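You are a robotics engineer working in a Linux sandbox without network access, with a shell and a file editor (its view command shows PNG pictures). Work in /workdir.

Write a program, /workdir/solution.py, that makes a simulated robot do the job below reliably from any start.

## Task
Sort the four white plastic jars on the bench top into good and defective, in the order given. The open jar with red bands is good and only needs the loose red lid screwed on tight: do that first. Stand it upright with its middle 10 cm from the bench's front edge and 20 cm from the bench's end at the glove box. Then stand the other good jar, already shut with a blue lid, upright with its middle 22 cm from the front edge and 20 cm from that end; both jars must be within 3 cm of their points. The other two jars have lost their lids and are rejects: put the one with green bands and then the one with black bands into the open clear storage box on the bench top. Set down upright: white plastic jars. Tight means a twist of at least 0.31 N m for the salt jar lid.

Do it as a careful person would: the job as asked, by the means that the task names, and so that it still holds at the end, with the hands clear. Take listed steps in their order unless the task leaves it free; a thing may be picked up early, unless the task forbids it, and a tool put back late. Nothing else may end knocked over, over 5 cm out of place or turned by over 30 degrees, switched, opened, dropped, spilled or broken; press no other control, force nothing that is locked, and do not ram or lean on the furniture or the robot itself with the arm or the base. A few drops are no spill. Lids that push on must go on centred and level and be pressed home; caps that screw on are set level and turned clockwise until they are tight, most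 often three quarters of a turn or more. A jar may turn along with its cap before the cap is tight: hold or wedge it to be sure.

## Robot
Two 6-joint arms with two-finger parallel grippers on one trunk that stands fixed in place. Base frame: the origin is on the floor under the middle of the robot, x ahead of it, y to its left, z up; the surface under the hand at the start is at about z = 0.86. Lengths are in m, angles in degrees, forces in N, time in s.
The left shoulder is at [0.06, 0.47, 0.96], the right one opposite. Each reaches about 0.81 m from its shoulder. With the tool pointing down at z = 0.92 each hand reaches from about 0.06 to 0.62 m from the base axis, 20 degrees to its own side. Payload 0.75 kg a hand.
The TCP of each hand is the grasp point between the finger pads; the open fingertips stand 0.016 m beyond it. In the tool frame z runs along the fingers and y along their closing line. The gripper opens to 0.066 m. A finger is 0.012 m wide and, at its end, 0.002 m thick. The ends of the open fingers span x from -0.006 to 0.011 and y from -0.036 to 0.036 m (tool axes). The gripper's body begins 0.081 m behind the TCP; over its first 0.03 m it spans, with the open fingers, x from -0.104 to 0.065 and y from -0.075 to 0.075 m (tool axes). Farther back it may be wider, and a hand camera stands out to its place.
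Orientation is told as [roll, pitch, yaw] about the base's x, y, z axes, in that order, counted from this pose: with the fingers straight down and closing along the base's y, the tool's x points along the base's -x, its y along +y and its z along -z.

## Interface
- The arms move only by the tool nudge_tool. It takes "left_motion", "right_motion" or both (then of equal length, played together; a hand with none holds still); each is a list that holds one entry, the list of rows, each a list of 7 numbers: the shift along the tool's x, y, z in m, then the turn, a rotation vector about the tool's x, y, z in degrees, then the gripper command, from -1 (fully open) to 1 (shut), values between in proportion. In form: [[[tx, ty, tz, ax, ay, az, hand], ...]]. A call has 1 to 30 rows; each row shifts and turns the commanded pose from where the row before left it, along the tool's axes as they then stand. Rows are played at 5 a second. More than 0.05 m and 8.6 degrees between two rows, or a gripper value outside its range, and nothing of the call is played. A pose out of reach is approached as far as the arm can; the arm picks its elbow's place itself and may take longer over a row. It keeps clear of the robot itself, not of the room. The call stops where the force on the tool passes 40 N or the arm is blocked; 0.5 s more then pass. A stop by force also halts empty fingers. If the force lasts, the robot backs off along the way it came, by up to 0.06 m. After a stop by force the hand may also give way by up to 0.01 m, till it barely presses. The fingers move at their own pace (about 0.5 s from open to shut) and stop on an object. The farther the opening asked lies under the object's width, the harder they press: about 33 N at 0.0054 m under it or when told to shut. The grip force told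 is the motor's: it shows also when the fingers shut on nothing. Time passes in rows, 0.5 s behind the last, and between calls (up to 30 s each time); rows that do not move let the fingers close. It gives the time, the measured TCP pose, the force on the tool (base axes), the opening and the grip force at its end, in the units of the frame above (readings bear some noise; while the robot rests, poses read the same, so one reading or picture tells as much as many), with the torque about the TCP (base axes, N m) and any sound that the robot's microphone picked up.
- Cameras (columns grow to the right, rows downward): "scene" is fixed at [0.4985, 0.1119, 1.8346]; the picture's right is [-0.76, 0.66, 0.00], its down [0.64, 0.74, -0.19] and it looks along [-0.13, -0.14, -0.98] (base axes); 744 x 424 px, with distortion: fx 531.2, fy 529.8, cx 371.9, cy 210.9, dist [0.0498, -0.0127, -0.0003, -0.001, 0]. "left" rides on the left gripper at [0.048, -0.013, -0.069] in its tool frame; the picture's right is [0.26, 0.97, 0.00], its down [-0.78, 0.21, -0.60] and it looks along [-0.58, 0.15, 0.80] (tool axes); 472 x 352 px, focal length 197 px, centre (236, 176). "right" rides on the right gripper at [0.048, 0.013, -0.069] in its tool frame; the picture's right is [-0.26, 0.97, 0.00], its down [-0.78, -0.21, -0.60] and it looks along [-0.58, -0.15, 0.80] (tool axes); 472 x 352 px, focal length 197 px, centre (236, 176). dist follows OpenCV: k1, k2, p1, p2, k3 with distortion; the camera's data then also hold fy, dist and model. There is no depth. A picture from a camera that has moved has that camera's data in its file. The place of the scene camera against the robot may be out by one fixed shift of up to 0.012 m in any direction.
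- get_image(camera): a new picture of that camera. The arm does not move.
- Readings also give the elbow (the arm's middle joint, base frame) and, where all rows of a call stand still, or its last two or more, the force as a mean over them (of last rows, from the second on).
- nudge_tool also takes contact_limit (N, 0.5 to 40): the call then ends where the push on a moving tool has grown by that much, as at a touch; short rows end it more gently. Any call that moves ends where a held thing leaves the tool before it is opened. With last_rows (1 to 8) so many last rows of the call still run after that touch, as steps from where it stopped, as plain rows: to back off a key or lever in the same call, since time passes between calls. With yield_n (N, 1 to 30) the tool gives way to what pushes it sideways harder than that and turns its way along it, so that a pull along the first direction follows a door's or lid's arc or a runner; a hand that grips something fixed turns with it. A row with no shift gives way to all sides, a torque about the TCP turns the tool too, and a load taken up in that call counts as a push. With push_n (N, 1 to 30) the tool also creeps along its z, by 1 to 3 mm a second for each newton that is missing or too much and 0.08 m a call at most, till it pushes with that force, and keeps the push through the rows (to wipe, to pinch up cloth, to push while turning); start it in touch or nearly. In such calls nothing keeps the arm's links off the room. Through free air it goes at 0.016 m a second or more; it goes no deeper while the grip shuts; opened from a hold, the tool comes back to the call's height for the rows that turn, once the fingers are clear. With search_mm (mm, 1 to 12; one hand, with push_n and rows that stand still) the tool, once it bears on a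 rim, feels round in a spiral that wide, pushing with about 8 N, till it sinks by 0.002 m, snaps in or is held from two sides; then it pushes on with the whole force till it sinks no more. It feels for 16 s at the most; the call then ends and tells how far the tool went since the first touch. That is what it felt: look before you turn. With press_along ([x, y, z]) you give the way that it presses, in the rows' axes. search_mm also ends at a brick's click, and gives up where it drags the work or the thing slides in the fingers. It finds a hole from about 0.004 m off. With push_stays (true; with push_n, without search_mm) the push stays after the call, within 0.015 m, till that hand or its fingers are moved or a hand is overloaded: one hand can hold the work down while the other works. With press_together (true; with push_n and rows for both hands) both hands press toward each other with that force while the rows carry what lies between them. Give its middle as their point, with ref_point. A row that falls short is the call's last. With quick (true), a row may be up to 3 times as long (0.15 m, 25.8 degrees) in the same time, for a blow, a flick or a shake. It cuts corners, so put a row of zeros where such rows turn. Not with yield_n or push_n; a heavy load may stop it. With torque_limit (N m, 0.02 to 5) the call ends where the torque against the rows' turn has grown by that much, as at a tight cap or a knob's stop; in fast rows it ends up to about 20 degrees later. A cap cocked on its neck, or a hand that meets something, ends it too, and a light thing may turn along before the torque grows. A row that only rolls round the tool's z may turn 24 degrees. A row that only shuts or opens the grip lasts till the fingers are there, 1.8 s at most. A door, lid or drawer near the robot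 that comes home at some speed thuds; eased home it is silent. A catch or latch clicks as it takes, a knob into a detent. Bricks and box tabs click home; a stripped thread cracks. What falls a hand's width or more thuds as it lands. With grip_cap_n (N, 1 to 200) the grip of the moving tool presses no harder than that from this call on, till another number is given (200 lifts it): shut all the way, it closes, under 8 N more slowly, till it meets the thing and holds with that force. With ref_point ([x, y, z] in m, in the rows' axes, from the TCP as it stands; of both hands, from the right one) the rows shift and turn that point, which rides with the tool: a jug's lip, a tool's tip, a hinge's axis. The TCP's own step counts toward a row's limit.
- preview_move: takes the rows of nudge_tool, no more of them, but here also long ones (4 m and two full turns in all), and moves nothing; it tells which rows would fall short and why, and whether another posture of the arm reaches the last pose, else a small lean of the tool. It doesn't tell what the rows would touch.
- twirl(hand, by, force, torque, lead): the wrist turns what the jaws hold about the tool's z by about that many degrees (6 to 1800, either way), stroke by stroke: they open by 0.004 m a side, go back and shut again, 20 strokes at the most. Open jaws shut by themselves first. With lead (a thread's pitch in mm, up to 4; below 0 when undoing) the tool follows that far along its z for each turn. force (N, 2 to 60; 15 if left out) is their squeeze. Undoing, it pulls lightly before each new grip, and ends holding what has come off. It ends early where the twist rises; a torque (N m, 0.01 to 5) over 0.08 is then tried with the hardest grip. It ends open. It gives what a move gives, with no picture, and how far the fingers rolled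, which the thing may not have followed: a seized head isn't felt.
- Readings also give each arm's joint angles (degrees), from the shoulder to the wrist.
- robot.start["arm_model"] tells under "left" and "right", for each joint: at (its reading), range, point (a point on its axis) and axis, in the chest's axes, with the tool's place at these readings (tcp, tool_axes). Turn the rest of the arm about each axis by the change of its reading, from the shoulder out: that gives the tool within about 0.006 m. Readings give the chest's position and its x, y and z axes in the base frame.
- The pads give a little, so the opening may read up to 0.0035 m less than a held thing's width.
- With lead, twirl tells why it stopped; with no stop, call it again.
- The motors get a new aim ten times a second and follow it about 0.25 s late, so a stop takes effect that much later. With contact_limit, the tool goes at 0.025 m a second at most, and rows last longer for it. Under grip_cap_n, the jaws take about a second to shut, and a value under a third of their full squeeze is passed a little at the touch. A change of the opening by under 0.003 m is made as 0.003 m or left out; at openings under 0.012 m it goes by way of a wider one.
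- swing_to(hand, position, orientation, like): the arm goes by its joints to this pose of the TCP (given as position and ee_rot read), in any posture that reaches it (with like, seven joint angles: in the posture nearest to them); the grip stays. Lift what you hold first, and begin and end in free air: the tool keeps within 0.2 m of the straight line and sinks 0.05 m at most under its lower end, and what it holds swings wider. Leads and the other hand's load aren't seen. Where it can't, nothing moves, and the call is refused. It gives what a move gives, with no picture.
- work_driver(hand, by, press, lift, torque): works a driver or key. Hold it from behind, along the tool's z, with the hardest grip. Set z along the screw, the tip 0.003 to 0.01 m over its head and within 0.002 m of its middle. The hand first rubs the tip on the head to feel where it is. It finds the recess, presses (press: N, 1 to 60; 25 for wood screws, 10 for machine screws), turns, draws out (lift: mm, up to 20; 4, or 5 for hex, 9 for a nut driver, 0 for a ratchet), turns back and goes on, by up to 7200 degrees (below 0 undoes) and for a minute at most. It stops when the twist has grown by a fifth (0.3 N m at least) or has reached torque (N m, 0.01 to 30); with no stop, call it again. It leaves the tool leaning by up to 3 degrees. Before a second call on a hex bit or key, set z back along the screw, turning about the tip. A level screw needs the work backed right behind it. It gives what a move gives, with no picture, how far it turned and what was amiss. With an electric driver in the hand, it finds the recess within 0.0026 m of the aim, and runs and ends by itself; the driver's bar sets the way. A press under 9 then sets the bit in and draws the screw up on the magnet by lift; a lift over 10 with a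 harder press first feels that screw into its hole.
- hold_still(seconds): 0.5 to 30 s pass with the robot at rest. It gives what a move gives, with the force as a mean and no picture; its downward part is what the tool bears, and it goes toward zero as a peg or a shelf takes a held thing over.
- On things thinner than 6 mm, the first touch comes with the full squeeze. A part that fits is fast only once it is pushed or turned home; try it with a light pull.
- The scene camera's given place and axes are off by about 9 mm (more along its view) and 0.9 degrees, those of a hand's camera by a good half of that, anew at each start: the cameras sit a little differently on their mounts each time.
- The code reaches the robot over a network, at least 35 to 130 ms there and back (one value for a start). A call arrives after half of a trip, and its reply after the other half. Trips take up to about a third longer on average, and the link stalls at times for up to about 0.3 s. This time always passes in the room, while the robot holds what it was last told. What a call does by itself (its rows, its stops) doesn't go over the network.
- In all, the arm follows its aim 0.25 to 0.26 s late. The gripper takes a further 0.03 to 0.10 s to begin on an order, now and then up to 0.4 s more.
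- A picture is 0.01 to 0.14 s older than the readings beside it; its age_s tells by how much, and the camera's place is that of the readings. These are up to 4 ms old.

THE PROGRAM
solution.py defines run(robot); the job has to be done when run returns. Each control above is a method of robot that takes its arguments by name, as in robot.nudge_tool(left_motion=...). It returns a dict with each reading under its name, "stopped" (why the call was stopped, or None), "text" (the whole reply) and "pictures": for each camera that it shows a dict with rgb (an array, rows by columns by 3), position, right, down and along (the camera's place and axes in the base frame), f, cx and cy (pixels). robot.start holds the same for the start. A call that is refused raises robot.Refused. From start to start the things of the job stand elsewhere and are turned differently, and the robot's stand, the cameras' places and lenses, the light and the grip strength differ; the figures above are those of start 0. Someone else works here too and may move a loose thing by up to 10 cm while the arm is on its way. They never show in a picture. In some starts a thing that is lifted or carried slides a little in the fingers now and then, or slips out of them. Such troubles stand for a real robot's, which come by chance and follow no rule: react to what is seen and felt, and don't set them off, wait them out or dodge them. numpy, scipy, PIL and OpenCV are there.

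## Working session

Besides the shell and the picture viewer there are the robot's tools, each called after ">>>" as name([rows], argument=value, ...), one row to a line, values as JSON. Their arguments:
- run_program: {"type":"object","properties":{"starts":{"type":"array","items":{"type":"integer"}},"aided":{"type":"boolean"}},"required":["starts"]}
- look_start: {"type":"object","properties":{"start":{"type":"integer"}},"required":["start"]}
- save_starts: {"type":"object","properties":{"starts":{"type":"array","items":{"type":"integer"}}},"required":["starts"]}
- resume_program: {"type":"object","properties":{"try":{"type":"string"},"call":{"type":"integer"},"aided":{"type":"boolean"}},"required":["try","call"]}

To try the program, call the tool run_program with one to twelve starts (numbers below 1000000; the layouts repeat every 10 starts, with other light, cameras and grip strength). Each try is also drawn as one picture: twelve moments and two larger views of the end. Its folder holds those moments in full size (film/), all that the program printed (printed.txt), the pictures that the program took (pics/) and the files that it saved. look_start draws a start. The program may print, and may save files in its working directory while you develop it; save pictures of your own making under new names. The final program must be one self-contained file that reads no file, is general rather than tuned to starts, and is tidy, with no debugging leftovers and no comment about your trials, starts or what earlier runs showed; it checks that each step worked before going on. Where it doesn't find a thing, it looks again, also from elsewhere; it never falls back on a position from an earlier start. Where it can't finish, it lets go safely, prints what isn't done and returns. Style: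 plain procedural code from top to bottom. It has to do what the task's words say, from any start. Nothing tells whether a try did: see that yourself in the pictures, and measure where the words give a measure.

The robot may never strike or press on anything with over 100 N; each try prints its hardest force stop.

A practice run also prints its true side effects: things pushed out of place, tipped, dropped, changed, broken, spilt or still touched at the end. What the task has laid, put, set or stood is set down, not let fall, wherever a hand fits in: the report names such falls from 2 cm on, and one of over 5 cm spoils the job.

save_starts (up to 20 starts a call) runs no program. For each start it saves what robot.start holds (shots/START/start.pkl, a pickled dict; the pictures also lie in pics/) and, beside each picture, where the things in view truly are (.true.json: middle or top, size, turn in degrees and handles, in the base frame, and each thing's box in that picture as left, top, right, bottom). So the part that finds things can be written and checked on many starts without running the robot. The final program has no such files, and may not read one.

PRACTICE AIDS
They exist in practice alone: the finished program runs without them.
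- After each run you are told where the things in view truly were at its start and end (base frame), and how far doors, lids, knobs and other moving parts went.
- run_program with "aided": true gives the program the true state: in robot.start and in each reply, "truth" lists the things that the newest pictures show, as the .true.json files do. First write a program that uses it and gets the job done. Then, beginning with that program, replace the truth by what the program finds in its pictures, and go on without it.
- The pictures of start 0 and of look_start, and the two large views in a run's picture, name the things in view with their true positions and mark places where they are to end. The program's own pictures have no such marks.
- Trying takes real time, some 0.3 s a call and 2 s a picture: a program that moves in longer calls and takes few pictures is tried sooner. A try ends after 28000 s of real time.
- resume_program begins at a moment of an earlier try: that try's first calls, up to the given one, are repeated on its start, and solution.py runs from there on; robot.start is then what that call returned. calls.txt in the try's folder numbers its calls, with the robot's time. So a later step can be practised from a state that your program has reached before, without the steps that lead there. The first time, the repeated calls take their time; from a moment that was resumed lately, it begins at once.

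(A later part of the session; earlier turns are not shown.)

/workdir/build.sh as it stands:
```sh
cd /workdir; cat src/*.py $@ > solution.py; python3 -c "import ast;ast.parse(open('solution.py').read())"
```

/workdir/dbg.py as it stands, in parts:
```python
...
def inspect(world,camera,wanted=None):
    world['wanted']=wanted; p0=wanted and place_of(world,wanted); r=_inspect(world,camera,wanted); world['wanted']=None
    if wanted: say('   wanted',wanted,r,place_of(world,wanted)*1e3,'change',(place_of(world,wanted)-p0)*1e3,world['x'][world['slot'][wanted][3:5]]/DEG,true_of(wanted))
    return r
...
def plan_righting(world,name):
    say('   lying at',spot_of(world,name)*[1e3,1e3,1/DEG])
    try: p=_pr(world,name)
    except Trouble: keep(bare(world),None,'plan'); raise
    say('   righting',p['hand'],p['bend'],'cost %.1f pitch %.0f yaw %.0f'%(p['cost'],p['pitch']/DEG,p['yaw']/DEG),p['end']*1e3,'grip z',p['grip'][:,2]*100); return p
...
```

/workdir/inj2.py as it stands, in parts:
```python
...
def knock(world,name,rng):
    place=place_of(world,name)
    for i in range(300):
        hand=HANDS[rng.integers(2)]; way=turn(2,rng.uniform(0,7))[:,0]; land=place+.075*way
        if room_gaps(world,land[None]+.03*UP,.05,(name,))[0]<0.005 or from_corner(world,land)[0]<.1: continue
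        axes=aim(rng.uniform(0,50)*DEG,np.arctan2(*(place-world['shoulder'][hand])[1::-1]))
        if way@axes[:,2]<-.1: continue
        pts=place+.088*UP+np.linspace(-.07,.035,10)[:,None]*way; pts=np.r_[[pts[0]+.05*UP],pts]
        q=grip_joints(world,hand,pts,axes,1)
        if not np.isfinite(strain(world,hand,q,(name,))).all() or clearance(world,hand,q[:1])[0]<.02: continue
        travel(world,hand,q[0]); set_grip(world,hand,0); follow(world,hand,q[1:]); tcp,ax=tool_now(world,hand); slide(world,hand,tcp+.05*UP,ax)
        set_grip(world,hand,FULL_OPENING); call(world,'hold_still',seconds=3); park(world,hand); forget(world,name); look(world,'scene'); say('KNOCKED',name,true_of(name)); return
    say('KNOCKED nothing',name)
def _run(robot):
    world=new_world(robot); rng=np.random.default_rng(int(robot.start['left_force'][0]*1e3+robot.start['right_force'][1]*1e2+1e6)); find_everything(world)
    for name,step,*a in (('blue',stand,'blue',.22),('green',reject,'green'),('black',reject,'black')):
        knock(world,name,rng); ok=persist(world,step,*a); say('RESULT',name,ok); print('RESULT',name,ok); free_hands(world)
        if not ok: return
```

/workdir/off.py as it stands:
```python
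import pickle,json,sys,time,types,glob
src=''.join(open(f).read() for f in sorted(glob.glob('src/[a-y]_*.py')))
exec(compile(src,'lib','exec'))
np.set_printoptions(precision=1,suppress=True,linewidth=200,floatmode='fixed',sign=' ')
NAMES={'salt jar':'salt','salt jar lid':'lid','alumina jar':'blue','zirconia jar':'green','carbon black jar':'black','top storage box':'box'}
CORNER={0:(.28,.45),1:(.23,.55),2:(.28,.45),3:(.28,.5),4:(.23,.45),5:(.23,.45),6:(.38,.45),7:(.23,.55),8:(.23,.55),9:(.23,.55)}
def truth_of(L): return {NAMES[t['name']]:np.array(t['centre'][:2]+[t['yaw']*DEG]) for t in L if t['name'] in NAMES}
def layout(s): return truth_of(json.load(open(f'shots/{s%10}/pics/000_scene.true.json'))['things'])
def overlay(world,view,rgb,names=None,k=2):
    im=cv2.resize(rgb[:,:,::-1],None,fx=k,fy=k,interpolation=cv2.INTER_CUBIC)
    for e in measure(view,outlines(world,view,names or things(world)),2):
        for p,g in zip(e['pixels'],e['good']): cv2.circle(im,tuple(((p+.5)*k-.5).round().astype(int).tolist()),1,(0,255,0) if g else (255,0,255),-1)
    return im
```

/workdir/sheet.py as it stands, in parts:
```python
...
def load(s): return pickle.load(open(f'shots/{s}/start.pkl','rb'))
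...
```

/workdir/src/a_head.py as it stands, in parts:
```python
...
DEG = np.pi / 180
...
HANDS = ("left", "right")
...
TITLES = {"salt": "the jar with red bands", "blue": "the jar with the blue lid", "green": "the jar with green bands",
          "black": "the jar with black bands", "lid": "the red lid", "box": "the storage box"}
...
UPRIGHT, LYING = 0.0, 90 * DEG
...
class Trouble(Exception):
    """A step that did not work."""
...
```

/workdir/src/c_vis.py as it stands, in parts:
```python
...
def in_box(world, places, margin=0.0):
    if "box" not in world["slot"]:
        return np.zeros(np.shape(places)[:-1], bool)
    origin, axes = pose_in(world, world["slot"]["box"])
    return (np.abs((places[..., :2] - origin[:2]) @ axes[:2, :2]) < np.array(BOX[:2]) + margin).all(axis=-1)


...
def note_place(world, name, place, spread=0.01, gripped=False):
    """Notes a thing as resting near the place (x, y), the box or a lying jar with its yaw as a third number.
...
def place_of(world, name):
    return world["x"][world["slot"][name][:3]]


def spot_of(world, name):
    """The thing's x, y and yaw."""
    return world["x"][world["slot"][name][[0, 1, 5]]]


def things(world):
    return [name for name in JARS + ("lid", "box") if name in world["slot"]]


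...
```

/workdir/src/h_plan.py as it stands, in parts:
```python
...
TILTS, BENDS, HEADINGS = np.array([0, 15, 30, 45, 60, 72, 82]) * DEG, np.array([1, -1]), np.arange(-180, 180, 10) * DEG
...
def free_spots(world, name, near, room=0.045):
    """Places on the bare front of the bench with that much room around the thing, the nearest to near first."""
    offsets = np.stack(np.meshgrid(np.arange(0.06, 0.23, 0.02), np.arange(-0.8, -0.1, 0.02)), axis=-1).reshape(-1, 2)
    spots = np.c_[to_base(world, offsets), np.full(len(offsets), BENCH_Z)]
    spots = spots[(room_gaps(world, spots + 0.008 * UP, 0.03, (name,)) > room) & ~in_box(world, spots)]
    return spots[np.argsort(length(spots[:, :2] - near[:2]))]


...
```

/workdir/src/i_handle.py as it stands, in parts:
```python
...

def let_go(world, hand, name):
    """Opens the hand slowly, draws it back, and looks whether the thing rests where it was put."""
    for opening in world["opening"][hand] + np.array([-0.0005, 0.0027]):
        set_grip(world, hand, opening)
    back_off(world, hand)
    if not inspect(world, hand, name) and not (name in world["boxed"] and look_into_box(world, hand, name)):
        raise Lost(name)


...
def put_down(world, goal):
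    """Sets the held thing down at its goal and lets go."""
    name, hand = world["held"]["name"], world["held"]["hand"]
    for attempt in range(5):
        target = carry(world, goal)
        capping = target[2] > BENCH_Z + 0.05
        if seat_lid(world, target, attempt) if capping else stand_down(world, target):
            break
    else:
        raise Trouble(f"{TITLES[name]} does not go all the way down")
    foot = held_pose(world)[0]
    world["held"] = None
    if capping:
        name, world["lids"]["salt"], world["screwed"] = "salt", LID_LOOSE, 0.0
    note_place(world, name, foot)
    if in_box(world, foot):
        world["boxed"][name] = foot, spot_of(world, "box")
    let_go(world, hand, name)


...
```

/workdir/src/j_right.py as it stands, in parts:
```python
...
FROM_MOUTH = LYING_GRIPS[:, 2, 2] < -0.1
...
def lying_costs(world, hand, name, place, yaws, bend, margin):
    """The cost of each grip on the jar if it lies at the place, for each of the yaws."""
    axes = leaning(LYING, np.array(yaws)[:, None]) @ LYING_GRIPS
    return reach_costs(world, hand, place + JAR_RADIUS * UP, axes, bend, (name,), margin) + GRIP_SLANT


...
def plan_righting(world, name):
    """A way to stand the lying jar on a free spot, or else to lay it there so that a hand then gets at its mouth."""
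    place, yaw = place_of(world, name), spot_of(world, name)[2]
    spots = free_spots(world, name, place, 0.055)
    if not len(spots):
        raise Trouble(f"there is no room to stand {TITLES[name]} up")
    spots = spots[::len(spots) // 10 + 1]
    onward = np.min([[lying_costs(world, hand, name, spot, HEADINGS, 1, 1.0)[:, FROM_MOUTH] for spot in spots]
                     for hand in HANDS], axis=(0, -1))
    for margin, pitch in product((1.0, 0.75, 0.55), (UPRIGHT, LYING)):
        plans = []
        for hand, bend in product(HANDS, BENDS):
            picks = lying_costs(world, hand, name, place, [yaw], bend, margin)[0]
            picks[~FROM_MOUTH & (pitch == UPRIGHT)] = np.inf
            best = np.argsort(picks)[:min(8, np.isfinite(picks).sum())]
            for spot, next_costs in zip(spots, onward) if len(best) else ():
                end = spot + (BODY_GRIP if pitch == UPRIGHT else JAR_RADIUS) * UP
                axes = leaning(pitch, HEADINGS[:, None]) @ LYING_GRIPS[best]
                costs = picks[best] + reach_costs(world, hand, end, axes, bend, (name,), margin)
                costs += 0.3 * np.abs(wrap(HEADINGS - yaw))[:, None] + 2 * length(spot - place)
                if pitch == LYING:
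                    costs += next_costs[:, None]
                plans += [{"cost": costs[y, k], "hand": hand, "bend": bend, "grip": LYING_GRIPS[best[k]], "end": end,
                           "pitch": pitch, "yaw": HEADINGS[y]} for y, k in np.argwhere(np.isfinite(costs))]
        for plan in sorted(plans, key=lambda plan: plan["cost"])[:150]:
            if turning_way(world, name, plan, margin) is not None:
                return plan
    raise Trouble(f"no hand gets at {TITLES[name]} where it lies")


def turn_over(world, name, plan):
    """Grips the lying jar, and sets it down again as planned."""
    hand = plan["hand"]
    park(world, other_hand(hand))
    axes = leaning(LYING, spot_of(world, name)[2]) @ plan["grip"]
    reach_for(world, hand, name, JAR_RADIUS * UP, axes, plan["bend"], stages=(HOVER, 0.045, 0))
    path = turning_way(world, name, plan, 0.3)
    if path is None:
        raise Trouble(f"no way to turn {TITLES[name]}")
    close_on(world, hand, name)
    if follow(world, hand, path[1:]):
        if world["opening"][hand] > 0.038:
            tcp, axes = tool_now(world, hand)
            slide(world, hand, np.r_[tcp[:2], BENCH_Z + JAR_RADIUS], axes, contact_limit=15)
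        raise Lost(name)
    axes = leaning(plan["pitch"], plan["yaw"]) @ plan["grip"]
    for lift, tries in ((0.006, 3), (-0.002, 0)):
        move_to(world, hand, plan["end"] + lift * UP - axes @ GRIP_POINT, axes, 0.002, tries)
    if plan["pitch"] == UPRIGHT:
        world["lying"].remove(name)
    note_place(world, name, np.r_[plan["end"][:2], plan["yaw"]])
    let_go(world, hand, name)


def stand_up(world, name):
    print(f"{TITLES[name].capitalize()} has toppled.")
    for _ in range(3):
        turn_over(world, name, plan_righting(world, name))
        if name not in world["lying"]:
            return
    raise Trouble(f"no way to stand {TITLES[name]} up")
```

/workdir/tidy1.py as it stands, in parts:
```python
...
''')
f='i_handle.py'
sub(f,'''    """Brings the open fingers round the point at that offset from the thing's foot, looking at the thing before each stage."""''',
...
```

>>> run_program(starts=[520,521,523], aided=true)

```text
start 520: the program ran to its end; ended at 301 s after 271 calls; force stops 0; side effects: none; picture: runs/041_start520/film.png
truly, at the start (base frame, m): salt jar middle [0.401, 0.108, 0.906], turned 127.0 degrees; front strip of the bench top [0.42, -0.6, 0.86], turned -90.0 degrees; alumina jar middle [0.581, 0.082, 0.906], turned -171.0 degrees; zirconia jar middle [0.599, -0.058, 0.906], turned -111.0 degrees; top storage box middle [0.454, -0.302, 0.911], turned 176.0 degrees; carbon black jar middle [0.427, -0.072, 0.906], turned 33.0 degrees; salt jar lid middle [0.375, 0.01, 0.868], turned -90.0 degrees; alumina jar lid middle [0.581, 0.082, 0.948], turned -171.0 degrees; airlock door clamp middle [0.693, 0.095, 1.1], turned to -0.0 degrees (shut 0.0, open 90.0)
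truly, at the end (base frame, m): salt jar middle [0.401, 0.108, 0.906], turned 127.0 degrees; front strip of the bench top [0.42, -0.6, 0.86], turned -90.0 degrees; alumina jar middle [0.502, 0.251, 0.906], turned -161.0 degrees; zirconia jar middle [0.471, -0.256, 0.91], turned -91.0 degrees; top storage box middle [0.454, -0.302, 0.911], turned 176.0 degrees; carbon black jar middle [0.453, -0.346, 0.91], turned 7.0 degrees; alumina jar lid middle [0.502, 0.251, 0.948], turned -161.0 degrees; salt jar lid middle [0.375, 0.01, 0.868], turned -90.0 degrees
truly, parts that move: airlock door clamp turns from 0 (shut) to 90 (open) degrees: -0 at the start, -0 to -0 on the way, -0 at the end; argon refill valve turns from 0 (shut) to 90 (open) degrees: -0 at the start, -0 to -0 on the way, -0 at the end; box lamp button slides from 0 (shut) to 2 (open) mm: -0 at the start, -0 to -0 on the way, -0 at the end; vacuum valve turns from 0 (shut) to 90 (open) degrees: -0 at the start, -0 to -0 on the way, -0 at the end; vacuum pump button slides from 0 (shut) to 2 (open) mm: -0 at the start, -0 to -0 on the way, -0 at the end; airlock door turns from 0 (shut) to 100 (open) degrees: 0 at the start, 0 to 0 on the way, 0 at the end; balance tare button slides from 0 (shut) to 2 (open) mm: -0 at the start, -0 to -0 on the way, -0 at the end; balance left door slides from 0 (shut) to 150 (open) mm: 0 at the start, 0 to 0 on the way, 0 at the end
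RESULT blue True
RESULT green True
RESULT black True

start 521: the program ran to its end; ended at 458 s after 361 calls; force stops 0; side effects: none; picture: runs/041_start521/film.png
truly, at the start (base frame, m): salt jar middle [0.316, 0.092, 0.906], turned -176.0 degrees; front strip of the bench top [0.37, -0.5, 0.86], turned -90.0 degrees; alumina jar middle [0.515, 0.073, 0.906], turned -114.0 degrees; zirconia jar middle [0.513, -0.062, 0.906], turned -71.0 degrees; top storage box middle [0.342, -0.296, 0.911], turned 24.0 degrees; carbon black jar middle [0.355, -0.083, 0.906], turned -105.0 degrees; salt jar lid middle [0.29, 0.0, 0.868], turned -90.0 degrees; alumina jar lid middle [0.515, 0.073, 0.948], turned -114.0 degrees; airlock door clamp middle [0.643, 0.195, 1.1], turned to -0.0 degrees (shut 0.0, open 90.0); sponge middle [0.56, 0.18, 0.876]
truly, at the end (base frame, m): salt jar middle [0.316, 0.092, 0.906], turned -176.0 degrees; front strip of the bench top [0.37, -0.5, 0.86], turned -90.0 degrees; alumina jar middle [0.449, 0.344, 0.906], turned -175.0 degrees; zirconia jar middle [0.338, -0.246, 0.91], turned -45.0 degrees; top storage box middle [0.342, -0.296, 0.911], turned 24.0 degrees; carbon black jar middle [0.362, -0.336, 0.91], turned -88.0 degrees; alumina jar lid middle [0.449, 0.344, 0.948], turned -175.0 degrees; salt jar lid middle [0.29, 0.0, 0.868], turned -90.0 degrees
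truly, parts that move: airlock door clamp turns from 0 (shut) to 90 (open) degrees: -0 at the start, -0 to -0 on the way, -0 at the end; argon refill valve turns from 0 (shut) to 90 (open) degrees: -0 at the start, -0 to -0 on the way, -0 at the end; box lamp button slides from 0 (shut) to 2 (open) mm: -0 at the start, -0 to -0 on the way, -0 at the end; vacuum valve turns from 0 (shut) to 90 (open) degrees: -0 at the start, -0 to -0 on the way, -0 at the end; balance tare button slides from 0 (shut) to 2 (open) mm: -0 at the start, -0 to -0 on the way, -0 at the end; vacuum pump button slides from 0 (shut) to 2 (open) mm: -0 at the start, -0 to -0 on the way, -0 at the end; airlock door turns from 0 (shut) to 100 (open) degrees: 0 at the start, 0 to 0 on the way, 0 at the end
The jar with the blue lid has toppled.
RESULT blue True
RESULT green True
RESULT black True

start 523: the program ran to its end; ended at 703 s after 500 calls; force stops 0; side effects: none; picture: runs/041_start523/film.png
truly, at the start (base frame, m): salt jar middle [0.385, 0.126, 0.906], turned 118.0 degrees; front strip of the bench top [0.42, -0.55, 0.86], turned -90.0 degrees; alumina jar middle [0.541, 0.096, 0.906], turned -33.0 degrees; zirconia jar middle [0.537, -0.053, 0.906], turned -177.0 degrees; top storage box middle [0.396, -0.299, 0.911], turned 109.0 degrees; carbon black jar middle [0.382, -0.084, 0.906], turned -130.0 degrees; salt jar lid middle [0.34, 0.027, 0.868], turned -90.0 degrees; alumina jar lid middle [0.541, 0.096, 0.948], turned -33.0 degrees; teaspoon middle [0.59, -0.42, 0.867], turned -86.0 degrees; airlock door clamp middle [0.693, 0.145, 1.1], turned to -0.0 degrees (shut 0.0, open 90.0)
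truly, at the end (base frame, m): salt jar middle [0.385, 0.126, 0.906], turned 118.0 degrees; front strip of the bench top [0.42, -0.55, 0.86], turned -90.0 degrees; alumina jar middle [0.506, 0.294, 0.906], turned -46.0 degrees; zirconia jar middle [0.465, -0.261, 0.91], turned -136.0 degrees; top storage box middle [0.396, -0.299, 0.911], turned 109.0 degrees; carbon black jar middle [0.356, -0.313, 0.91], turned -80.0 degrees; salt jar lid middle [0.34, 0.027, 0.868], turned -90.0 degrees; alumina jar lid middle [0.506, 0.294, 0.948], turned -46.0 degrees
truly, parts that move: airlock door clamp turns from 0 (shut) to 90 (open) degrees: -0 at the start, -0 to -0 on the way, -0 at the end; argon refill valve turns from 0 (shut) to 90 (open) degrees: -0 at the start, -0 to -0 on the way, -0 at the end; box lamp button slides from 0 (shut) to 2 (open) mm: -0 at the start, -0 to -0 on the way, -0 at the end; vacuum valve turns from 0 (shut) to 90 (open) degrees: -0 at the start, -0 to -0 on the way, -0 at the end; vacuum pump button slides from 0 (shut) to 2 (open) mm: -0 at the start, -0 to -0 on the way, -0 at the end; airlock door turns from 0 (shut) to 100 (open) degrees: 0 at the start, 0 to 0 on the way, 0 at the end; balance tare button slides from 0 (shut) to 2 (open) mm: -0 at the start, -0 to -0 on the way, -0 at the end; balance left door slides from 0 (shut) to 150 (open) mm: 0 at the start, 0 to 0 on the way, 0 at the end
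The jar with the blue lid has toppled.
RESULT blue True
The jar with green bands has toppled.
RESULT green True
The jar with black bands has toppled.
RESULT black True
```

```bash
cd /workdir; for s in 520 521 523; do echo == $s; grep "KNOCKED\|RESULT\|righting\|lying at\|!!\|STOP\|SOUND\|locate" runs/041_start$s/dbg.txt | grep -v "locate.* set() .*0\.[789]" | cut -c1-170; done
```

```text
== 520
KNOCKED blue TRUE [ 629.0  124.0  906.0] yaw -171 tilt 0.0
RESULT blue True
KNOCKED nothing green
RESULT green True
KNOCKED black TRUE [485.0 -49.0 906.0] yaw 36 tilt 0.0
RESULT black True
== 521
KNOCKED blue TRUE [ 592.0   37.0  890.0] yaw -127 tilt 90.0
   locate blue set() 0.43 [ 583.5   39.5]
   locate blue set() 0.30 [ 610.5   20.0]
   locate blue {'blue'} 0.91 [ 600.5   37.0]
   lying at [ 599.4   35.8  323.8]
   righting left 1 cost 2.4 pitch 90 yaw -70 [ 428.0  248.0  890.0] grip z [ 70.7   0.0  70.7]
   lying at [428.5 247.9 -69.4]
   righting left 1 cost 1.0 pitch 0 yaw -70 [ 428.0  248.0  914.0] grip z [ 96.1   0.0 -27.6]
RESULT blue True
KNOCKED green TRUE [562.0 -35.0 906.0] yaw -75 tilt 0.0
RESULT green True
KNOCKED black TRUE [ 384.0 -107.0  906.0] yaw -108 tilt 0.0
RESULT black True
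== 523
   locate box set() 0.61 [ 404.0 -303.3]
KNOCKED blue TRUE [ 587.0   43.0  890.0] yaw 44 tilt 90.0
   locate blue set() 0.17 [ 569.5   51.0]
   locate blue {'blue'} 0.93 [ 594.5   40.8]
   lying at [ 592.6   38.5  316.0]
   righting left 1 cost 2.2 pitch 90 yaw -80 [ 440.0  234.0  890.0] grip z [ 70.7   0.0  70.7]
   lying at [440.6 236.1 -80.8]
   righting left 1 cost 1.4 pitch 0 yaw -60 [ 440.0  234.0  914.0] grip z [ 96.1   0.0 -27.6]
RESULT blue True
KNOCKED green TRUE [623.0 -25.0 890.0] yaw 110 tilt 90.0
   locate green set() 0.32 [ 595.0  184.5]
   locate green {'green'} 0.99 [630.5 -23.0]
   lying at [630.6 -20.3  19.6]
   righting right 1 cost 5.2 pitch 90 yaw 60 [ 500.0   34.0  890.0] grip z [ 64.6  28.8  70.7]
   lying at [ 494.8   35.8   60.3]
   righting left 1 cost 2.7 pitch 0 yaw 60 [ 360.0  274.0  914.0] grip z [ 67.9 -30.2 -66.9]
RESULT green True
KNOCKED black TRUE [ 372.0 -148.0  890.0] yaw -174 tilt 90.0
   locate black set() 0.57 [ 780.0 -173.5]
   locate black set() 0.57 [ 368.0 -133.5]
   locate black set() 0.56 [ 779.5 -219.0]
   locate black {'black'} 0.97 [ 374.0 -157.2]
   lying at [ 374.6 -157.7  277.4]
   righting right 1 cost 2.1 pitch 0 yaw -60 [ 360.0 -146.0  914.0] grip z [ 94.0  20.0 -27.6]
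RESULT black True
```

```bash
cd /workdir; python3 - <<'EOF'
s=open('inj2.py').read()
s=s.replace("np.linspace(-.07,.035,10)","np.linspace(-.075,.03,4)")
s=s.replace("""        knock(world,name,rng); ok=""","""        for _ in range(3):
            knock(world,name,rng)
            if name in things(world) or TRUTH.get(name,{'tilt':90})['tilt']>45: break
            note_place(world,name,np.array(TRUTH[name]['centre'])); inspect(world,'scene')
        ok=""")
open('inj2.py','w').write(s)
EOF
bash build.sh dbg.py inj2.py
```

```text
(no output)
```

>>> run_program(starts=[522,524,525,526,527,528], aided=true)

```text
start 522: the program ran to its end; ended at 313 s after 264 calls; force stops 0; side effects: none; picture: runs/042_start522/film.png
truly, at the start (base frame, m): salt jar middle [0.38, 0.015, 0.906], turned -90.0 degrees; front strip of the bench top [0.42, -0.6, 0.86], turned -90.0 degrees; alumina jar middle [0.552, -0.022, 0.906], turned 55.0 degrees; zirconia jar middle [0.538, -0.147, 0.906], turned -94.0 degrees; top storage box middle [0.412, -0.4, 0.911], turned 9.0 degrees; carbon black jar middle [0.396, -0.16, 0.906], turned 7.0 degrees; salt jar lid middle [0.34, -0.065, 0.868], turned -90.0 degrees; alumina jar lid middle [0.552, -0.022, 0.948], turned 55.0 degrees; airlock door clamp middle [0.693, 0.095, 1.1], turned to -0.0 degrees (shut 0.0, open 90.0); sponge middle [0.61, 0.115, 0.876]
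truly, at the end (base frame, m): salt jar middle [0.38, 0.015, 0.906], turned -90.0 degrees; front strip of the bench top [0.42, -0.6, 0.86], turned -90.0 degrees; alumina jar middle [0.502, 0.246, 0.906], turned 70.0 degrees; zirconia jar middle [0.419, -0.352, 0.91], turned -40.0 degrees; top storage box middle [0.412, -0.4, 0.911], turned 9.0 degrees; carbon black jar middle [0.421, -0.444, 0.91], turned -35.0 degrees; salt jar lid middle [0.34, -0.065, 0.868], turned -90.0 degrees; alumina jar lid middle [0.502, 0.246, 0.948], turned 70.0 degrees
truly, parts that move: airlock door clamp turns from 0 (shut) to 90 (open) degrees: -0 at the start, -0 to -0 on the way, -0 at the end; argon refill valve turns from 0 (shut) to 90 (open) degrees: -0 at the start, -0 to -0 on the way, -0 at the end; box lamp button slides from 0 (shut) to 2 (open) mm: -0 at the start, -0 to -0 on the way, -0 at the end; vacuum valve turns from 0 (shut) to 90 (open) degrees: -0 at the start, -0 to -0 on the way, -0 at the end; vacuum pump button slides from 0 (shut) to 2 (open) mm: -0 at the start, -0 to -0 on the way, -0 at the end; airlock door turns from 0 (shut) to 100 (open) degrees: 0 at the start, 0 to 0 on the way, 0 at the end; balance tare button slides from 0 (shut) to 2 (open) mm: -0 at the start, -0 to -0 on the way, -0 at the end; balance left door slides from 0 (shut) to 150 (open) mm: 0 at the start, 0 to 0 on the way, 0 at the end
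RESULT blue True
RESULT green True
RESULT black True

start 524: the program ran to its end; ended at 148 s after 96 calls; force stops 0; side effects: alumina jar tipped; picture: runs/042_start524/film.png
truly, at the start (base frame, m): salt jar middle [0.348, 0.051, 0.906], turned -4.0 degrees; front strip of the bench top [0.37, -0.6, 0.86], turned -90.0 degrees; alumina jar middle [0.513, 0.028, 0.906], turned -12.0 degrees; zirconia jar middle [0.498, -0.108, 0.906], turned -78.0 degrees; top storage box middle [0.333, -0.363, 0.911], turned -144.0 degrees; carbon black jar middle [0.35, -0.146, 0.906], turned -90.0 degrees; salt jar lid middle [0.29, -0.046, 0.868], turned -90.0 degrees; alumina jar lid middle [0.513, 0.028, 0.948], turned -12.0 degrees; airlock door clamp middle [0.643, 0.095, 1.1], turned to -0.0 degrees (shut 0.0, open 90.0); sponge middle [0.56, 0.134, 0.876]; argon refill valve middle [0.633, 0.247, 1.025], turned to -0.0 degrees (shut 0.0, open 90.0); marker pen middle [0.55, 0.294, 0.869], turned -82.0 degrees
truly, at the end (base frame, m): salt jar middle [0.348, 0.051, 0.906], turned -4.0 degrees; front strip of the bench top [0.37, -0.6, 0.86], turned -90.0 degrees; alumina jar middle [0.532, -0.056, 0.89], turned 34.0 degrees; zirconia jar middle [0.498, -0.108, 0.906], turned -78.0 degrees; top storage box middle [0.333, -0.363, 0.911], turned -144.0 degrees; carbon black jar middle [0.35, -0.146, 0.906], turned -90.0 degrees; salt jar lid middle [0.29, -0.046, 0.868], turned -90.0 degrees
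truly, parts that move: airlock door clamp turns from 0 (shut) to 90 (open) degrees: -0 at the start, -0 to -0 on the way, -0 at the end; argon refill valve turns from 0 (shut) to 90 (open) degrees: -0 at the start, -0 to -0 on the way, -0 at the end; box lamp button slides from 0 (shut) to 2 (open) mm: -0 at the start, -0 to -0 on the way, -0 at the end; vacuum valve turns from 0 (shut) to 90 (open) degrees: -0 at the start, -0 to -0 on the way, -0 at the end; vacuum pump button slides from 0 (shut) to 2 (open) mm: -0 at the start, -0 to -0 on the way, -0 at the end; airlock door turns from 0 (shut) to 100 (open) degrees: 0 at the start, 0 to 0 on the way, 0 at the end
The jar with the blue lid has toppled.
Trouble: no hand gets at the jar with the blue lid where it lies.
The jar with the blue lid has toppled.
Trouble: no hand gets at the jar with the blue lid where it lies.
The jar with the blue lid has toppled.
Trouble: no hand gets at the jar with the blue lid where it lies.
The jar with the blue lid has toppled.
Trouble: no hand gets at the jar with the blue lid where it lies.
The jar with the blue lid has toppled.
Trouble: no hand gets at the jar with the blue lid where it lies.
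RESULT blue False

start 525: the program ran to its end; ended at 211 s after 146 calls; force stops 0; side effects: none; picture: runs/042_start525/film.png
truly, at the start (base frame, m): salt jar middle [0.395, 0.095, 0.906], turned 139.0 degrees; front strip of the bench top [0.37, -0.6, 0.86], turned -90.0 degrees; alumina jar middle [0.575, 0.072, 0.906], turned -127.0 degrees; zirconia jar middle [0.576, -0.071, 0.906], turned -153.0 degrees; top storage box middle [0.377, -0.314, 0.911], turned -24.0 degrees; carbon black jar middle [0.399, -0.092, 0.906], turned 127.0 degrees; salt jar lid middle [0.348, 0.01, 0.868], turned -90.0 degrees; alumina jar lid middle [0.575, 0.072, 0.948], turned -127.0 degrees; airlock door clamp middle [0.643, 0.095, 1.1], turned to -0.0 degrees (shut 0.0, open 90.0); argon refill valve middle [0.633, 0.247, 1.025], turned to -0.0 degrees (shut 0.0, open 90.0); vacuum valve middle [0.633, 0.382, 1.025], turned to -0.0 degrees (shut 0.0, open 90.0); sponge middle [0.618, 0.19, 0.876]; box lamp button middle [0.657, 0.247, 0.925], slid to -0.0 (shut 0.0, open 0.002); marker pen middle [0.608, 0.35, 0.869], turned -82.0 degrees
truly, at the end (base frame, m): salt jar middle [0.395, 0.095, 0.906], turned 139.0 degrees; front strip of the bench top [0.37, -0.6, 0.86], turned -90.0 degrees; alumina jar middle [0.45, 0.246, 0.906], turned -117.0 degrees; zirconia jar middle [0.659, -0.079, 0.89], turned -83.0 degrees; top storage box middle [0.377, -0.314, 0.911], turned -24.0 degrees; carbon black jar middle [0.399, -0.092, 0.906], turned 127.0 degrees; alumina jar lid middle [0.45, 0.246, 0.948], turned -117.0 degrees; salt jar lid middle [0.348, 0.01, 0.868], turned -90.0 degrees
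truly, parts that move: airlock door clamp turns from 0 (shut) to 90 (open) degrees: -0 at the start, -0 to -0 on the way, -0 at the end; argon refill valve turns from 0 (shut) to 90 (open) degrees: -0 at the start, -0 to -0 on the way, -0 at the end; vacuum valve turns from 0 (shut) to 90 (open) degrees: -0 at the start, -0 to -0 on the way, -0 at the end; box lamp button slides from 0 (shut) to 2 (open) mm: -0 at the start, -0 to -0 on the way, -0 at the end; vacuum pump button slides from 0 (shut) to 2 (open) mm: -0 at the start, -0 to -0 on the way, -0 at the end; airlock door turns from 0 (shut) to 100 (open) degrees: 0 at the start, 0 to 0 on the way, 0 at the end
RESULT blue True
The jar with green bands has toppled.
Trouble: no hand gets at the jar with green bands where it lies.
The jar with green bands has toppled.
Trouble: no hand gets at the jar with green bands where it lies.
The jar with green bands has toppled.
Trouble: no hand gets at the jar with green bands where it lies.
The jar with green bands has toppled.
Trouble: no hand gets at the jar with green bands where it lies.
The jar with green bands has toppled.
Trouble: no hand gets at the jar with green bands where it lies.
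RESULT green False

start 526: the program ran to its end; ended at 544 s after 432 calls; force stops 0; side effects: none; picture: runs/042_start526/film.png
truly, at the start (base frame, m): salt jar middle [0.465, -0.029, 0.906], turned 161.0 degrees; front strip of the bench top [0.52, -0.6, 0.86], turned -90.0 degrees; alumina jar middle [0.654, -0.064, 0.906], turned 149.0 degrees; zirconia jar middle [0.683, -0.2, 0.906], turned -48.0 degrees; top storage box middle [0.501, -0.414, 0.911], turned -53.0 degrees; carbon black jar middle [0.49, -0.224, 0.906], turned -174.0 degrees; salt jar lid middle [0.44, -0.117, 0.868], turned -90.0 degrees; near right rubber glove sleeve middle [0.274, 0.879, 1.167], turned to 0.0 degrees (shut 0.0, open 10.0); alumina jar lid middle [0.654, -0.064, 0.948], turned 149.0 degrees
truly, at the end (base frame, m): salt jar middle [0.465, -0.029, 0.906], turned 161.0 degrees; front strip of the bench top [0.52, -0.6, 0.86], turned -90.0 degrees; alumina jar middle [0.599, 0.247, 0.906], turned -92.0 degrees; zirconia jar middle [0.552, -0.357, 0.91], turned -2.0 degrees; top storage box middle [0.501, -0.414, 0.911], turned -53.0 degrees; carbon black jar middle [0.491, -0.425, 0.91], turned -154.0 degrees; salt jar lid middle [0.44, -0.117, 0.868], turned -90.0 degrees
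truly, parts that move: near right rubber glove sleeve turns from 0 (shut) to 10 (open) degrees: 0 at the start, 0 to 0 on the way, 0 at the end; airlock door clamp turns from 0 (shut) to 90 (open) degrees: -0 at the start, -0 to -0 on the way, -0 at the end; argon refill valve turns from 0 (shut) to 90 (open) degrees: -0 at the start, -0 to -0 on the way, -0 at the end; box lamp button slides from 0 (shut) to 2 (open) mm: -0 at the start, -0 to -0 on the way, -0 at the end; vacuum valve turns from 0 (shut) to 90 (open) degrees: -0 at the start, -0 to -0 on the way, -0 at the end; vacuum pump button slides from 0 (shut) to 2 (open) mm: -0 at the start, -0 to -0 on the way, -0 at the end; balance tare button slides from 0 (shut) to 2 (open) mm: -0 at the start, -0 to -0 on the way, -0 at the end; balance left door slides from 0 (shut) to 150 (open) mm: 0 at the start, 0 to 0 on the way, 0 at the end
RESULT blue True
RESULT green True
The jar with black bands has toppled.
RESULT black True

start 527: the program ran to its end; ended at 519 s after 427 calls; force stops 0; side effects: none; picture: runs/042_start527/film.png
truly, at the start (base frame, m): salt jar middle [0.431, 0.19, 0.906], turned 25.0 degrees; front strip of the bench top [0.37, -0.5, 0.86], turned -90.0 degrees; alumina jar middle [0.609, 0.154, 0.906], turned -14.0 degrees; zirconia jar middle [0.584, 0.044, 0.906], turned -127.0 degrees; top storage box middle [0.428, -0.154, 0.911], turned 80.0 degrees; carbon black jar middle [0.441, 0.022, 0.906], turned 106.0 degrees; salt jar lid middle [0.385, 0.11, 0.868], turned -90.0 degrees; airlock door clamp middle [0.643, 0.195, 1.1], turned to -0.0 degrees (shut 0.0, open 90.0); argon refill valve middle [0.633, 0.347, 1.025], turned to -0.0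 degrees (shut 0.0, open 90.0); alumina jar lid middle [0.609, 0.154, 0.948], turned -14.0 degrees; teaspoon middle [0.54, -0.37, 0.867], turned -86.0 degrees; vacuum valve middle [0.633, 0.482, 1.025], turned to -0.0 degrees (shut 0.0, open 90.0); box lamp button middle [0.657, 0.347, 0.925], slid to -0.0 (shut 0.0, open 0.002); balance tare button middle [0.652, -0.4, 0.917], slid to -0.0 (shut 0.0, open 0.002); sponge middle [0.655, 0.29, 0.877]
truly, at the end (base frame, m): salt jar middle [0.431, 0.19, 0.906], turned 25.0 degrees; front strip of the bench top [0.37, -0.5, 0.86], turned -90.0 degrees; alumina jar middle [0.45, 0.35, 0.906], turned -14.0 degrees; zirconia jar middle [0.476, -0.149, 0.91], turned -131.0 degrees; top storage box middle [0.428, -0.154, 0.911], turned 80.0 degrees; carbon black jar middle [0.382, -0.147, 0.91], turned 97.0 degrees; salt jar lid middle [0.385, 0.11, 0.868], turned -90.0 degrees; alumina jar lid middle [0.45, 0.35, 0.948], turned -14.0 degrees
truly, parts that move: airlock door clamp turns from 0 (shut) to 90 (open) degrees: -0 at the start, -0 to -0 on the way, -0 at the end; argon refill valve turns from 0 (shut) to 90 (open) degrees: -0 at the start, -0 to -0 on the way, -0 at the end; vacuum valve turns from 0 (shut) to 90 (open) degrees: -0 at the start, -0 to -0 on the way, -0 at the end; box lamp button slides from 0 (shut) to 2 (open) mm: -0 at the start, -0 to -0 on the way, -0 at the end; balance tare button slides from 0 (shut) to 2 (open) mm: -0 at the start, -0 to -0 on the way, -0 at the end; airlock door turns from 0 (shut) to 100 (open) degrees: 0 at the start, 0 to 0 on the way, 0 at the end; vacuum pump button slides from 0 (shut) to 2 (open) mm: -0 at the start, -0 to -0 on the way, -0 at the end;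 balance left door slides from 0 (shut) to 150 (open) mm: 0 at the start, 0 to 0 on the way, 0 at the end
RESULT blue True
RESULT green True
The jar with black bands has toppled.
RESULT black True

start 528: the program ran to its end; ended at 534 s after 418 calls; force stops 0; side effects: none; picture: runs/042_start528/film.png
truly, at the start (base frame, m): salt jar middle [0.42, 0.195, 0.906], turned 80.0 degrees; front strip of the bench top [0.37, -0.5, 0.86], turned -90.0 degrees; alumina jar middle [0.592, 0.177, 0.906], turned 118.0 degrees; zirconia jar middle [0.625, 0.019, 0.906], turned -156.0 degrees; top storage box middle [0.355, -0.239, 0.911], turned -3.0 degrees; carbon black jar middle [0.443, 0.008, 0.906], turned -99.0 degrees; airlock door clamp middle [0.643, 0.195, 1.1], turned to -0.0 degrees (shut 0.0, open 90.0); salt jar lid middle [0.376, 0.11, 0.868], turned -90.0 degrees; argon refill valve middle [0.633, 0.347, 1.025], turned to -0.0 degrees (shut 0.0, open 90.0); alumina jar lid middle [0.592, 0.177, 0.948], turned 118.0 degrees; teaspoon middle [0.54, -0.37, 0.867], turned -86.0 degrees; vacuum valve middle [0.633, 0.482, 1.025], turned to -0.0 degrees (shut 0.0, open 90.0); balance tare button middle [0.652, -0.4, 0.917], slid to -0.0 (shut 0.0, open 0.002); box lamp button middle [0.657, 0.347, 0.925], slid to -0.0 (shut 0.0, open 0.002)
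truly, at the end (base frame, m): salt jar middle [0.42, 0.195, 0.906], turned 80.0 degrees; alumina jar middle [0.448, 0.349, 0.906], turned 98.0 degrees; zirconia jar middle [0.36, -0.192, 0.91], turned 154.0 degrees; top storage box middle [0.355, -0.239, 0.911], turned -3.0 degrees; carbon black jar middle [0.35, -0.284, 0.91], turned -65.0 degrees; alumina jar lid middle [0.448, 0.349, 0.948], turned 98.0 degrees; salt jar lid middle [0.376, 0.11, 0.868], turned -90.0 degrees
truly, parts that move: airlock door clamp turns from 0 (shut) to 90 (open) degrees: -0 at the start, -0 to -0 on the way, -0 at the end; argon refill valve turns from 0 (shut) to 90 (open) degrees: -0 at the start, -0 to -0 on the way, -0 at the end; vacuum valve turns from 0 (shut) to 90 (open) degrees: -0 at the start, -0 to -0 on the way, -0 at the end; balance tare button slides from 0 (shut) to 2 (open) mm: -0 at the start, -0 to -0 on the way, -0 at the end; box lamp button slides from 0 (shut) to 2 (open) mm: -0 at the start, -0 to -0 on the way, -0 at the end; vacuum pump button slides from 0 (shut) to 2 (open) mm: -0 at the start, -0 to -0 on the way, -0 at the end; airlock door turns from 0 (shut) to 100 (open) degrees: 0 at the start, 0 to 0 on the way, 0 at the end
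RESULT blue True
RESULT green True
The jar with black bands has toppled.
RESULT black True
```

```bash
cd /workdir; for s in 524 525 526 527 528; do echo == $s; grep "righting\|lying at\|!!\|STOP\|SOUND" runs/042_start$s/dbg.txt | cut -c1-150 | head -5; done; ls runs/042_start52[45]/f*.pkl | head -3;  cat > t24.py <<'EOF'
exec(open('off.py').read())
for s,n in ((524,'blue'),(525,'green')):
    w=pickle.load(open(f'runs/042_start{s}/end.pkl','rb')); place=place_of(w,n); yaw=spot_of(w,n)[2]
    for m in (1,.55,.3):
        for h,b in product(HANDS,BENDS):
            c=lying_costs(w,h,n,place,[yaw],b,m)[0]
            if np.isfinite(c).any(): print(s,m,h,b,np.isfinite(c).sum(),np.isfinite(c[FROM_MOUTH]).sum(),'%.1f'%c.min())
EOF
python3 t24.py
```

```text
== 524
   lying at [529.8 -68.4 304.7]
!! stand_up Trouble('no hand gets at the jar with the blue lid where it lies') 107.3s 
   lying at [530.1 -68.4 304.5]
!! stand_up Trouble('no hand gets at the jar with the blue lid where it lies') 125.7s 
   lying at [530.3 -68.4 304.4]
== 525
   lying at [668.5 -70.3   8.1]
!! stand_up Trouble('no hand gets at the jar with green bands where it lies') 147.2s 
   lying at [668.6 -70.4   8.1]
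!! stand_up Trouble('no hand gets at the jar with green bands where it lies') 177.5s 
   lying at [668.7 -70.4   8.1]
== 526
   lying at [ 619.4 -153.1   26.1]
   righting right 1 cost 4.0 pitch 90 yaw 100 [ 556.0 -136.0  890.0] grip z [ 84.7 -18.0  50.0]
   lying at [ 555.7 -136.7   99.3]
   righting right 1 cost 2.1 pitch 90 yaw 160 [ 556.0 -136.0  890.0] grip z [ 91.4 -40.7  -0.0]
   lying at [ 555.3 -136.3  159.6]
== 527
   lying at [530.6 -62.8 319.9]
   righting left 1 cost 4.2 pitch 90 yaw -40 [ 303.6  320.9  890.0] grip z [ 64.6 -28.8  70.7]
   lying at [302.8 322.8 -39.8]
   righting left 1 cost 0.9 pitch 0 yaw -70 [ 303.6  320.9  914.0] grip z [ 96.1   0.0 -27.6]
== 528
   lying at [532.8 -18.0 345.8]
   righting left 1 cost 2.4 pitch 90 yaw 10 [ 286.0  230.5  890.0] grip z [ 69.2 -14.7  70.7]
   lying at [ 284.0  225.5   12.2]
   righting left 1 cost 1.0 pitch 0 yaw 10 [ 286.0  230.5  914.0] grip z [ 86.6   0.0 -50.0]
runs/042_start524/f040.pkl
runs/042_start524/f041.pkl
runs/042_start524/f042.pkl
525 1 right 1 3 0 2.6
525 1 right -1 1 0 2.9
525 0.55 right 1 4 0 2.6
525 0.55 right -1 2 0 2.9
525 0.3 right 1 5 0 2.6
525 0.3 right -1 3 0 2.9
```

```bash
cd /workdir; cat > t24.py <<'EOF'
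exec(open('off.py').read())
import collections
w=pickle.load(open(f'runs/042_start525/end.pkl','rb')); n='green'; C=collections.Counter()
_t=turning_way
def turning_way(world,name,plan,margin):
    C[margin,plan['pitch'],plan['hand'],tuple((plan['end'][:2]*100).round().tolist()),round(plan['yaw']/DEG)]+=1; return _t(world,name,plan,margin)
try: plan_righting(w,n)
except Trouble: pass
print(list(C.items())[:12],len(C))
place=place_of(w,n); spots=free_spots(w,n,place,.055); print(len(spots),[tuple((x[:2]*100).round().astype(int).tolist()) for x in spots])
EOF
python3 t24.py
```

```text
[((1.0, 1.5707963267948966, 'right', (29.0, 15.0), 10), 4), ((1.0, 1.5707963267948966, 'right', (29.0, 17.0), 20), 4), ((1.0, 1.5707963267948966, 'right', (29.0, 19.0), 30), 4), ((1.0, 1.5707963267948966, 'right', (29.0, 15.0), 20), 4), ((1.0, 1.5707963267948966, 'right', (29.0, 17.0), 10), 2), ((1.0, 1.5707963267948966, 'right', (29.0, 15.0), 30), 4), ((1.0, 1.5707963267948966, 'right', (29.0, 17.0), 40), 4), ((1.0, 1.5707963267948966, 'right', (29.0, 19.0), 20), 2), ((1.0, 1.5707963267948966, 'right', (29.0, 17.0), 30), 4), ((1.0, 1.5707963267948966, 'right', (29.0, 19.0), 40), 4), ((1.0, 1.5707963267948966, 'right', (29.0, 15.0), 0), 2), ((1.0, 1.5707963267948966, 'right', (29.0, 19.0), 50), 4)] 102
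28 [(29, 15), (33, 21), (31, 19), (29, 17), (33, 23), (31, 21), (29, 19), (33, 25), (31, 23), (29, 21), (33, 27), (31, 25), (29, 23), (31, 27), (33, 29), (29, 25), (35, 31), (37, 33), (31, 29), (29, 27), (33, 31), (35, 33), (29, 29), (31, 31), (33, 33), (29, 31), (31, 33), (29, 33)]
```

```bash
cd /workdir; python3 - <<'EOF'
def sub(f,a,b,n=1):
    s=open('src/'+f).read(); assert s.count(a)==n,(f,a,s.count(a)); open('src/'+f,'w').write(s.replace(a,b))
sub('j_right.py','''    spots = free_spots(world, name, place, 0.055)
    if not len(spots):
        raise Trouble(f"there is no room to stand {TITLES[name]} up")
    spots = spots[::len(spots) // 10 + 1]
''','''    spots = free_spots(world, name, place)
    spots = np.r_[[place], spots[::len(spots) // 12 + 1]]
''')
sub('j_right.py','''    for margin, pitch in product((1.0, 0.75, 0.55), (UPRIGHT, LYING)):''','''    for margin, pitch in ((1.0, UPRIGHT), (0.75, UPRIGHT), (1.0, LYING), (0.55, UPRIGHT), (0.55, LYING)):''')
sub('j_right.py','''    note_place(world, name, np.r_[plan["end"][:2], plan["yaw"]])
    let_go(world, hand, name)
''','''    let_go(world, hand, name, np.r_[plan["end"][:2], plan["yaw"]])
''')
sub('j_right.py','"""A way to stand the lying jar on a free spot, or else to lay it there so that a hand then gets at its mouth."""','''"""A way to stand the lying jar up, where it is or on a free spot,
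    or else to lay it down so that a hand then gets at it from the mouth's side."""''')
sub('i_handle.py','''def let_go(world, hand, name):
    """Opens the hand slowly, draws it back, and looks whether the thing rests where it was put."""
''','''def let_go(world, hand, name, place):
    """Opens the hand slowly, draws it back, and looks whether the thing rests at the place."""
    note_place(world, name, place)
    if in_box(world, place) and name not in world["lying"]:
        world["boxed"][name] = place, spot_of(world, "box")
''')
sub('i_handle.py','''    note_place(world, name, foot)
    if in_box(world, foot):
        world["boxed"][name] = foot, spot_of(world, "box")
    let_go(world, hand, name)
''','''    let_go(world, hand, name, foot)
''')
EOF
(python3 t22.py 0 > tmp/c0.txt &  python3 t22.py 1 > tmp/c1.txt; wait); cat tmp/c0.txt tmp/c1.txt | cut -c1-100
```

```text
Still running in the background as job /tmp/bash_jobs.1000/cb59ccfe15e3 (pid 10319).
```

```bash
cat /tmp/bash_jobs.1000/cb59ccfe15e3/stdout; cat /tmp/bash_jobs.1000/cb59ccfe15e3/stderr | tail -5
```

```text
510 green [ 641.5 -160.2] yaw 16 d 0.66 ['FAIL'] 6.2s
512 green [664.2 -92.1] yaw -59 d 0.71 ['FAIL'] 5.3s
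513 green [ 662.8   14.5] yaw -175 d 0.76 ['FAIL'] 5.5s
513 green [475.1 -98.2] yaw -21 d 0.56 ['rL c7.9', 'rL c4.0', 'rL c2.1', 'FAIL3'] 18.9s
515 green [ 520.5 -160.5] yaw 125 d 0.55 ['FAIL'] 9.9s
516 green [ 807.8 -144.8] yaw -43 d 0.82 ['FAIL'] 3.0s
516 green [ 748.6 -146.8] yaw -66 d 0.76 ['FAIL'] 3.2s
516 green [661.4 -65.7] yaw -129 d 0.72 ['rL c3.7', 'rL c0.3', 'rL c0.3', 'FAIL3'] 21.2s
516 green [ 623.5 -235.7] yaw 8 d 0.61 ['FAIL'] 3.9s
517 green [ 607.9  158.8] yaw 28 d 0.63 ['FAIL'] 10.6s
517 green [631.6 -43.9] yaw -116 d 0.71 ['FAIL'] 6.8s
Counter({(1, False): 36, (2, False): 17, (1, True): 9, (4, True): 2})
510 green [693.3 -21.4] yaw -128 d 0.78 ['FAIL'] 7.0s
510 green [702.0 -37.9] yaw 91 d 0.77 ['FAIL'] 5.9s
510 green [518.7 -60.6] yaw -132 d 0.61 ['FAIL'] 7.1s
511 green [ 566.6 -147.7] yaw -127 d 0.60 ['rL c0.7', 'rL c0.6', 'rL c0.6', 'FAIL3'] 31.4s
513 green [626.6 -49.3] yaw -86 d 0.71 ['FAIL'] 8.6s
516 green [ 768.5 -173.2] yaw -108 d 0.77 ['FAIL'] 3.8s
516 green [ 655.8 -156.0] yaw 180 d 0.67 ['rL c2.2', 'rL c0.3', 'rL c0.3', 'FAIL3'] 20.4s
516 green [ 597.5 -217.1] yaw -134 d 0.59 ['rL c5.3', 'rL c5.0', 'rL c5.0', 'FAIL3'] 12.4s
517 green [638.8 -80.6] yaw 37 d 0.70 ['FAIL'] 6.6s
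517 green [506.7 -44.4] yaw -123 d 0.62 ['FAIL'] 6.3s
517 green [603.6 -17.3] yaw -81 d 0.71 ['FAIL'] 8.7s
Counter({(1, False): 31, (2, False): 22, (1, True): 8, (4, True): 3})
```

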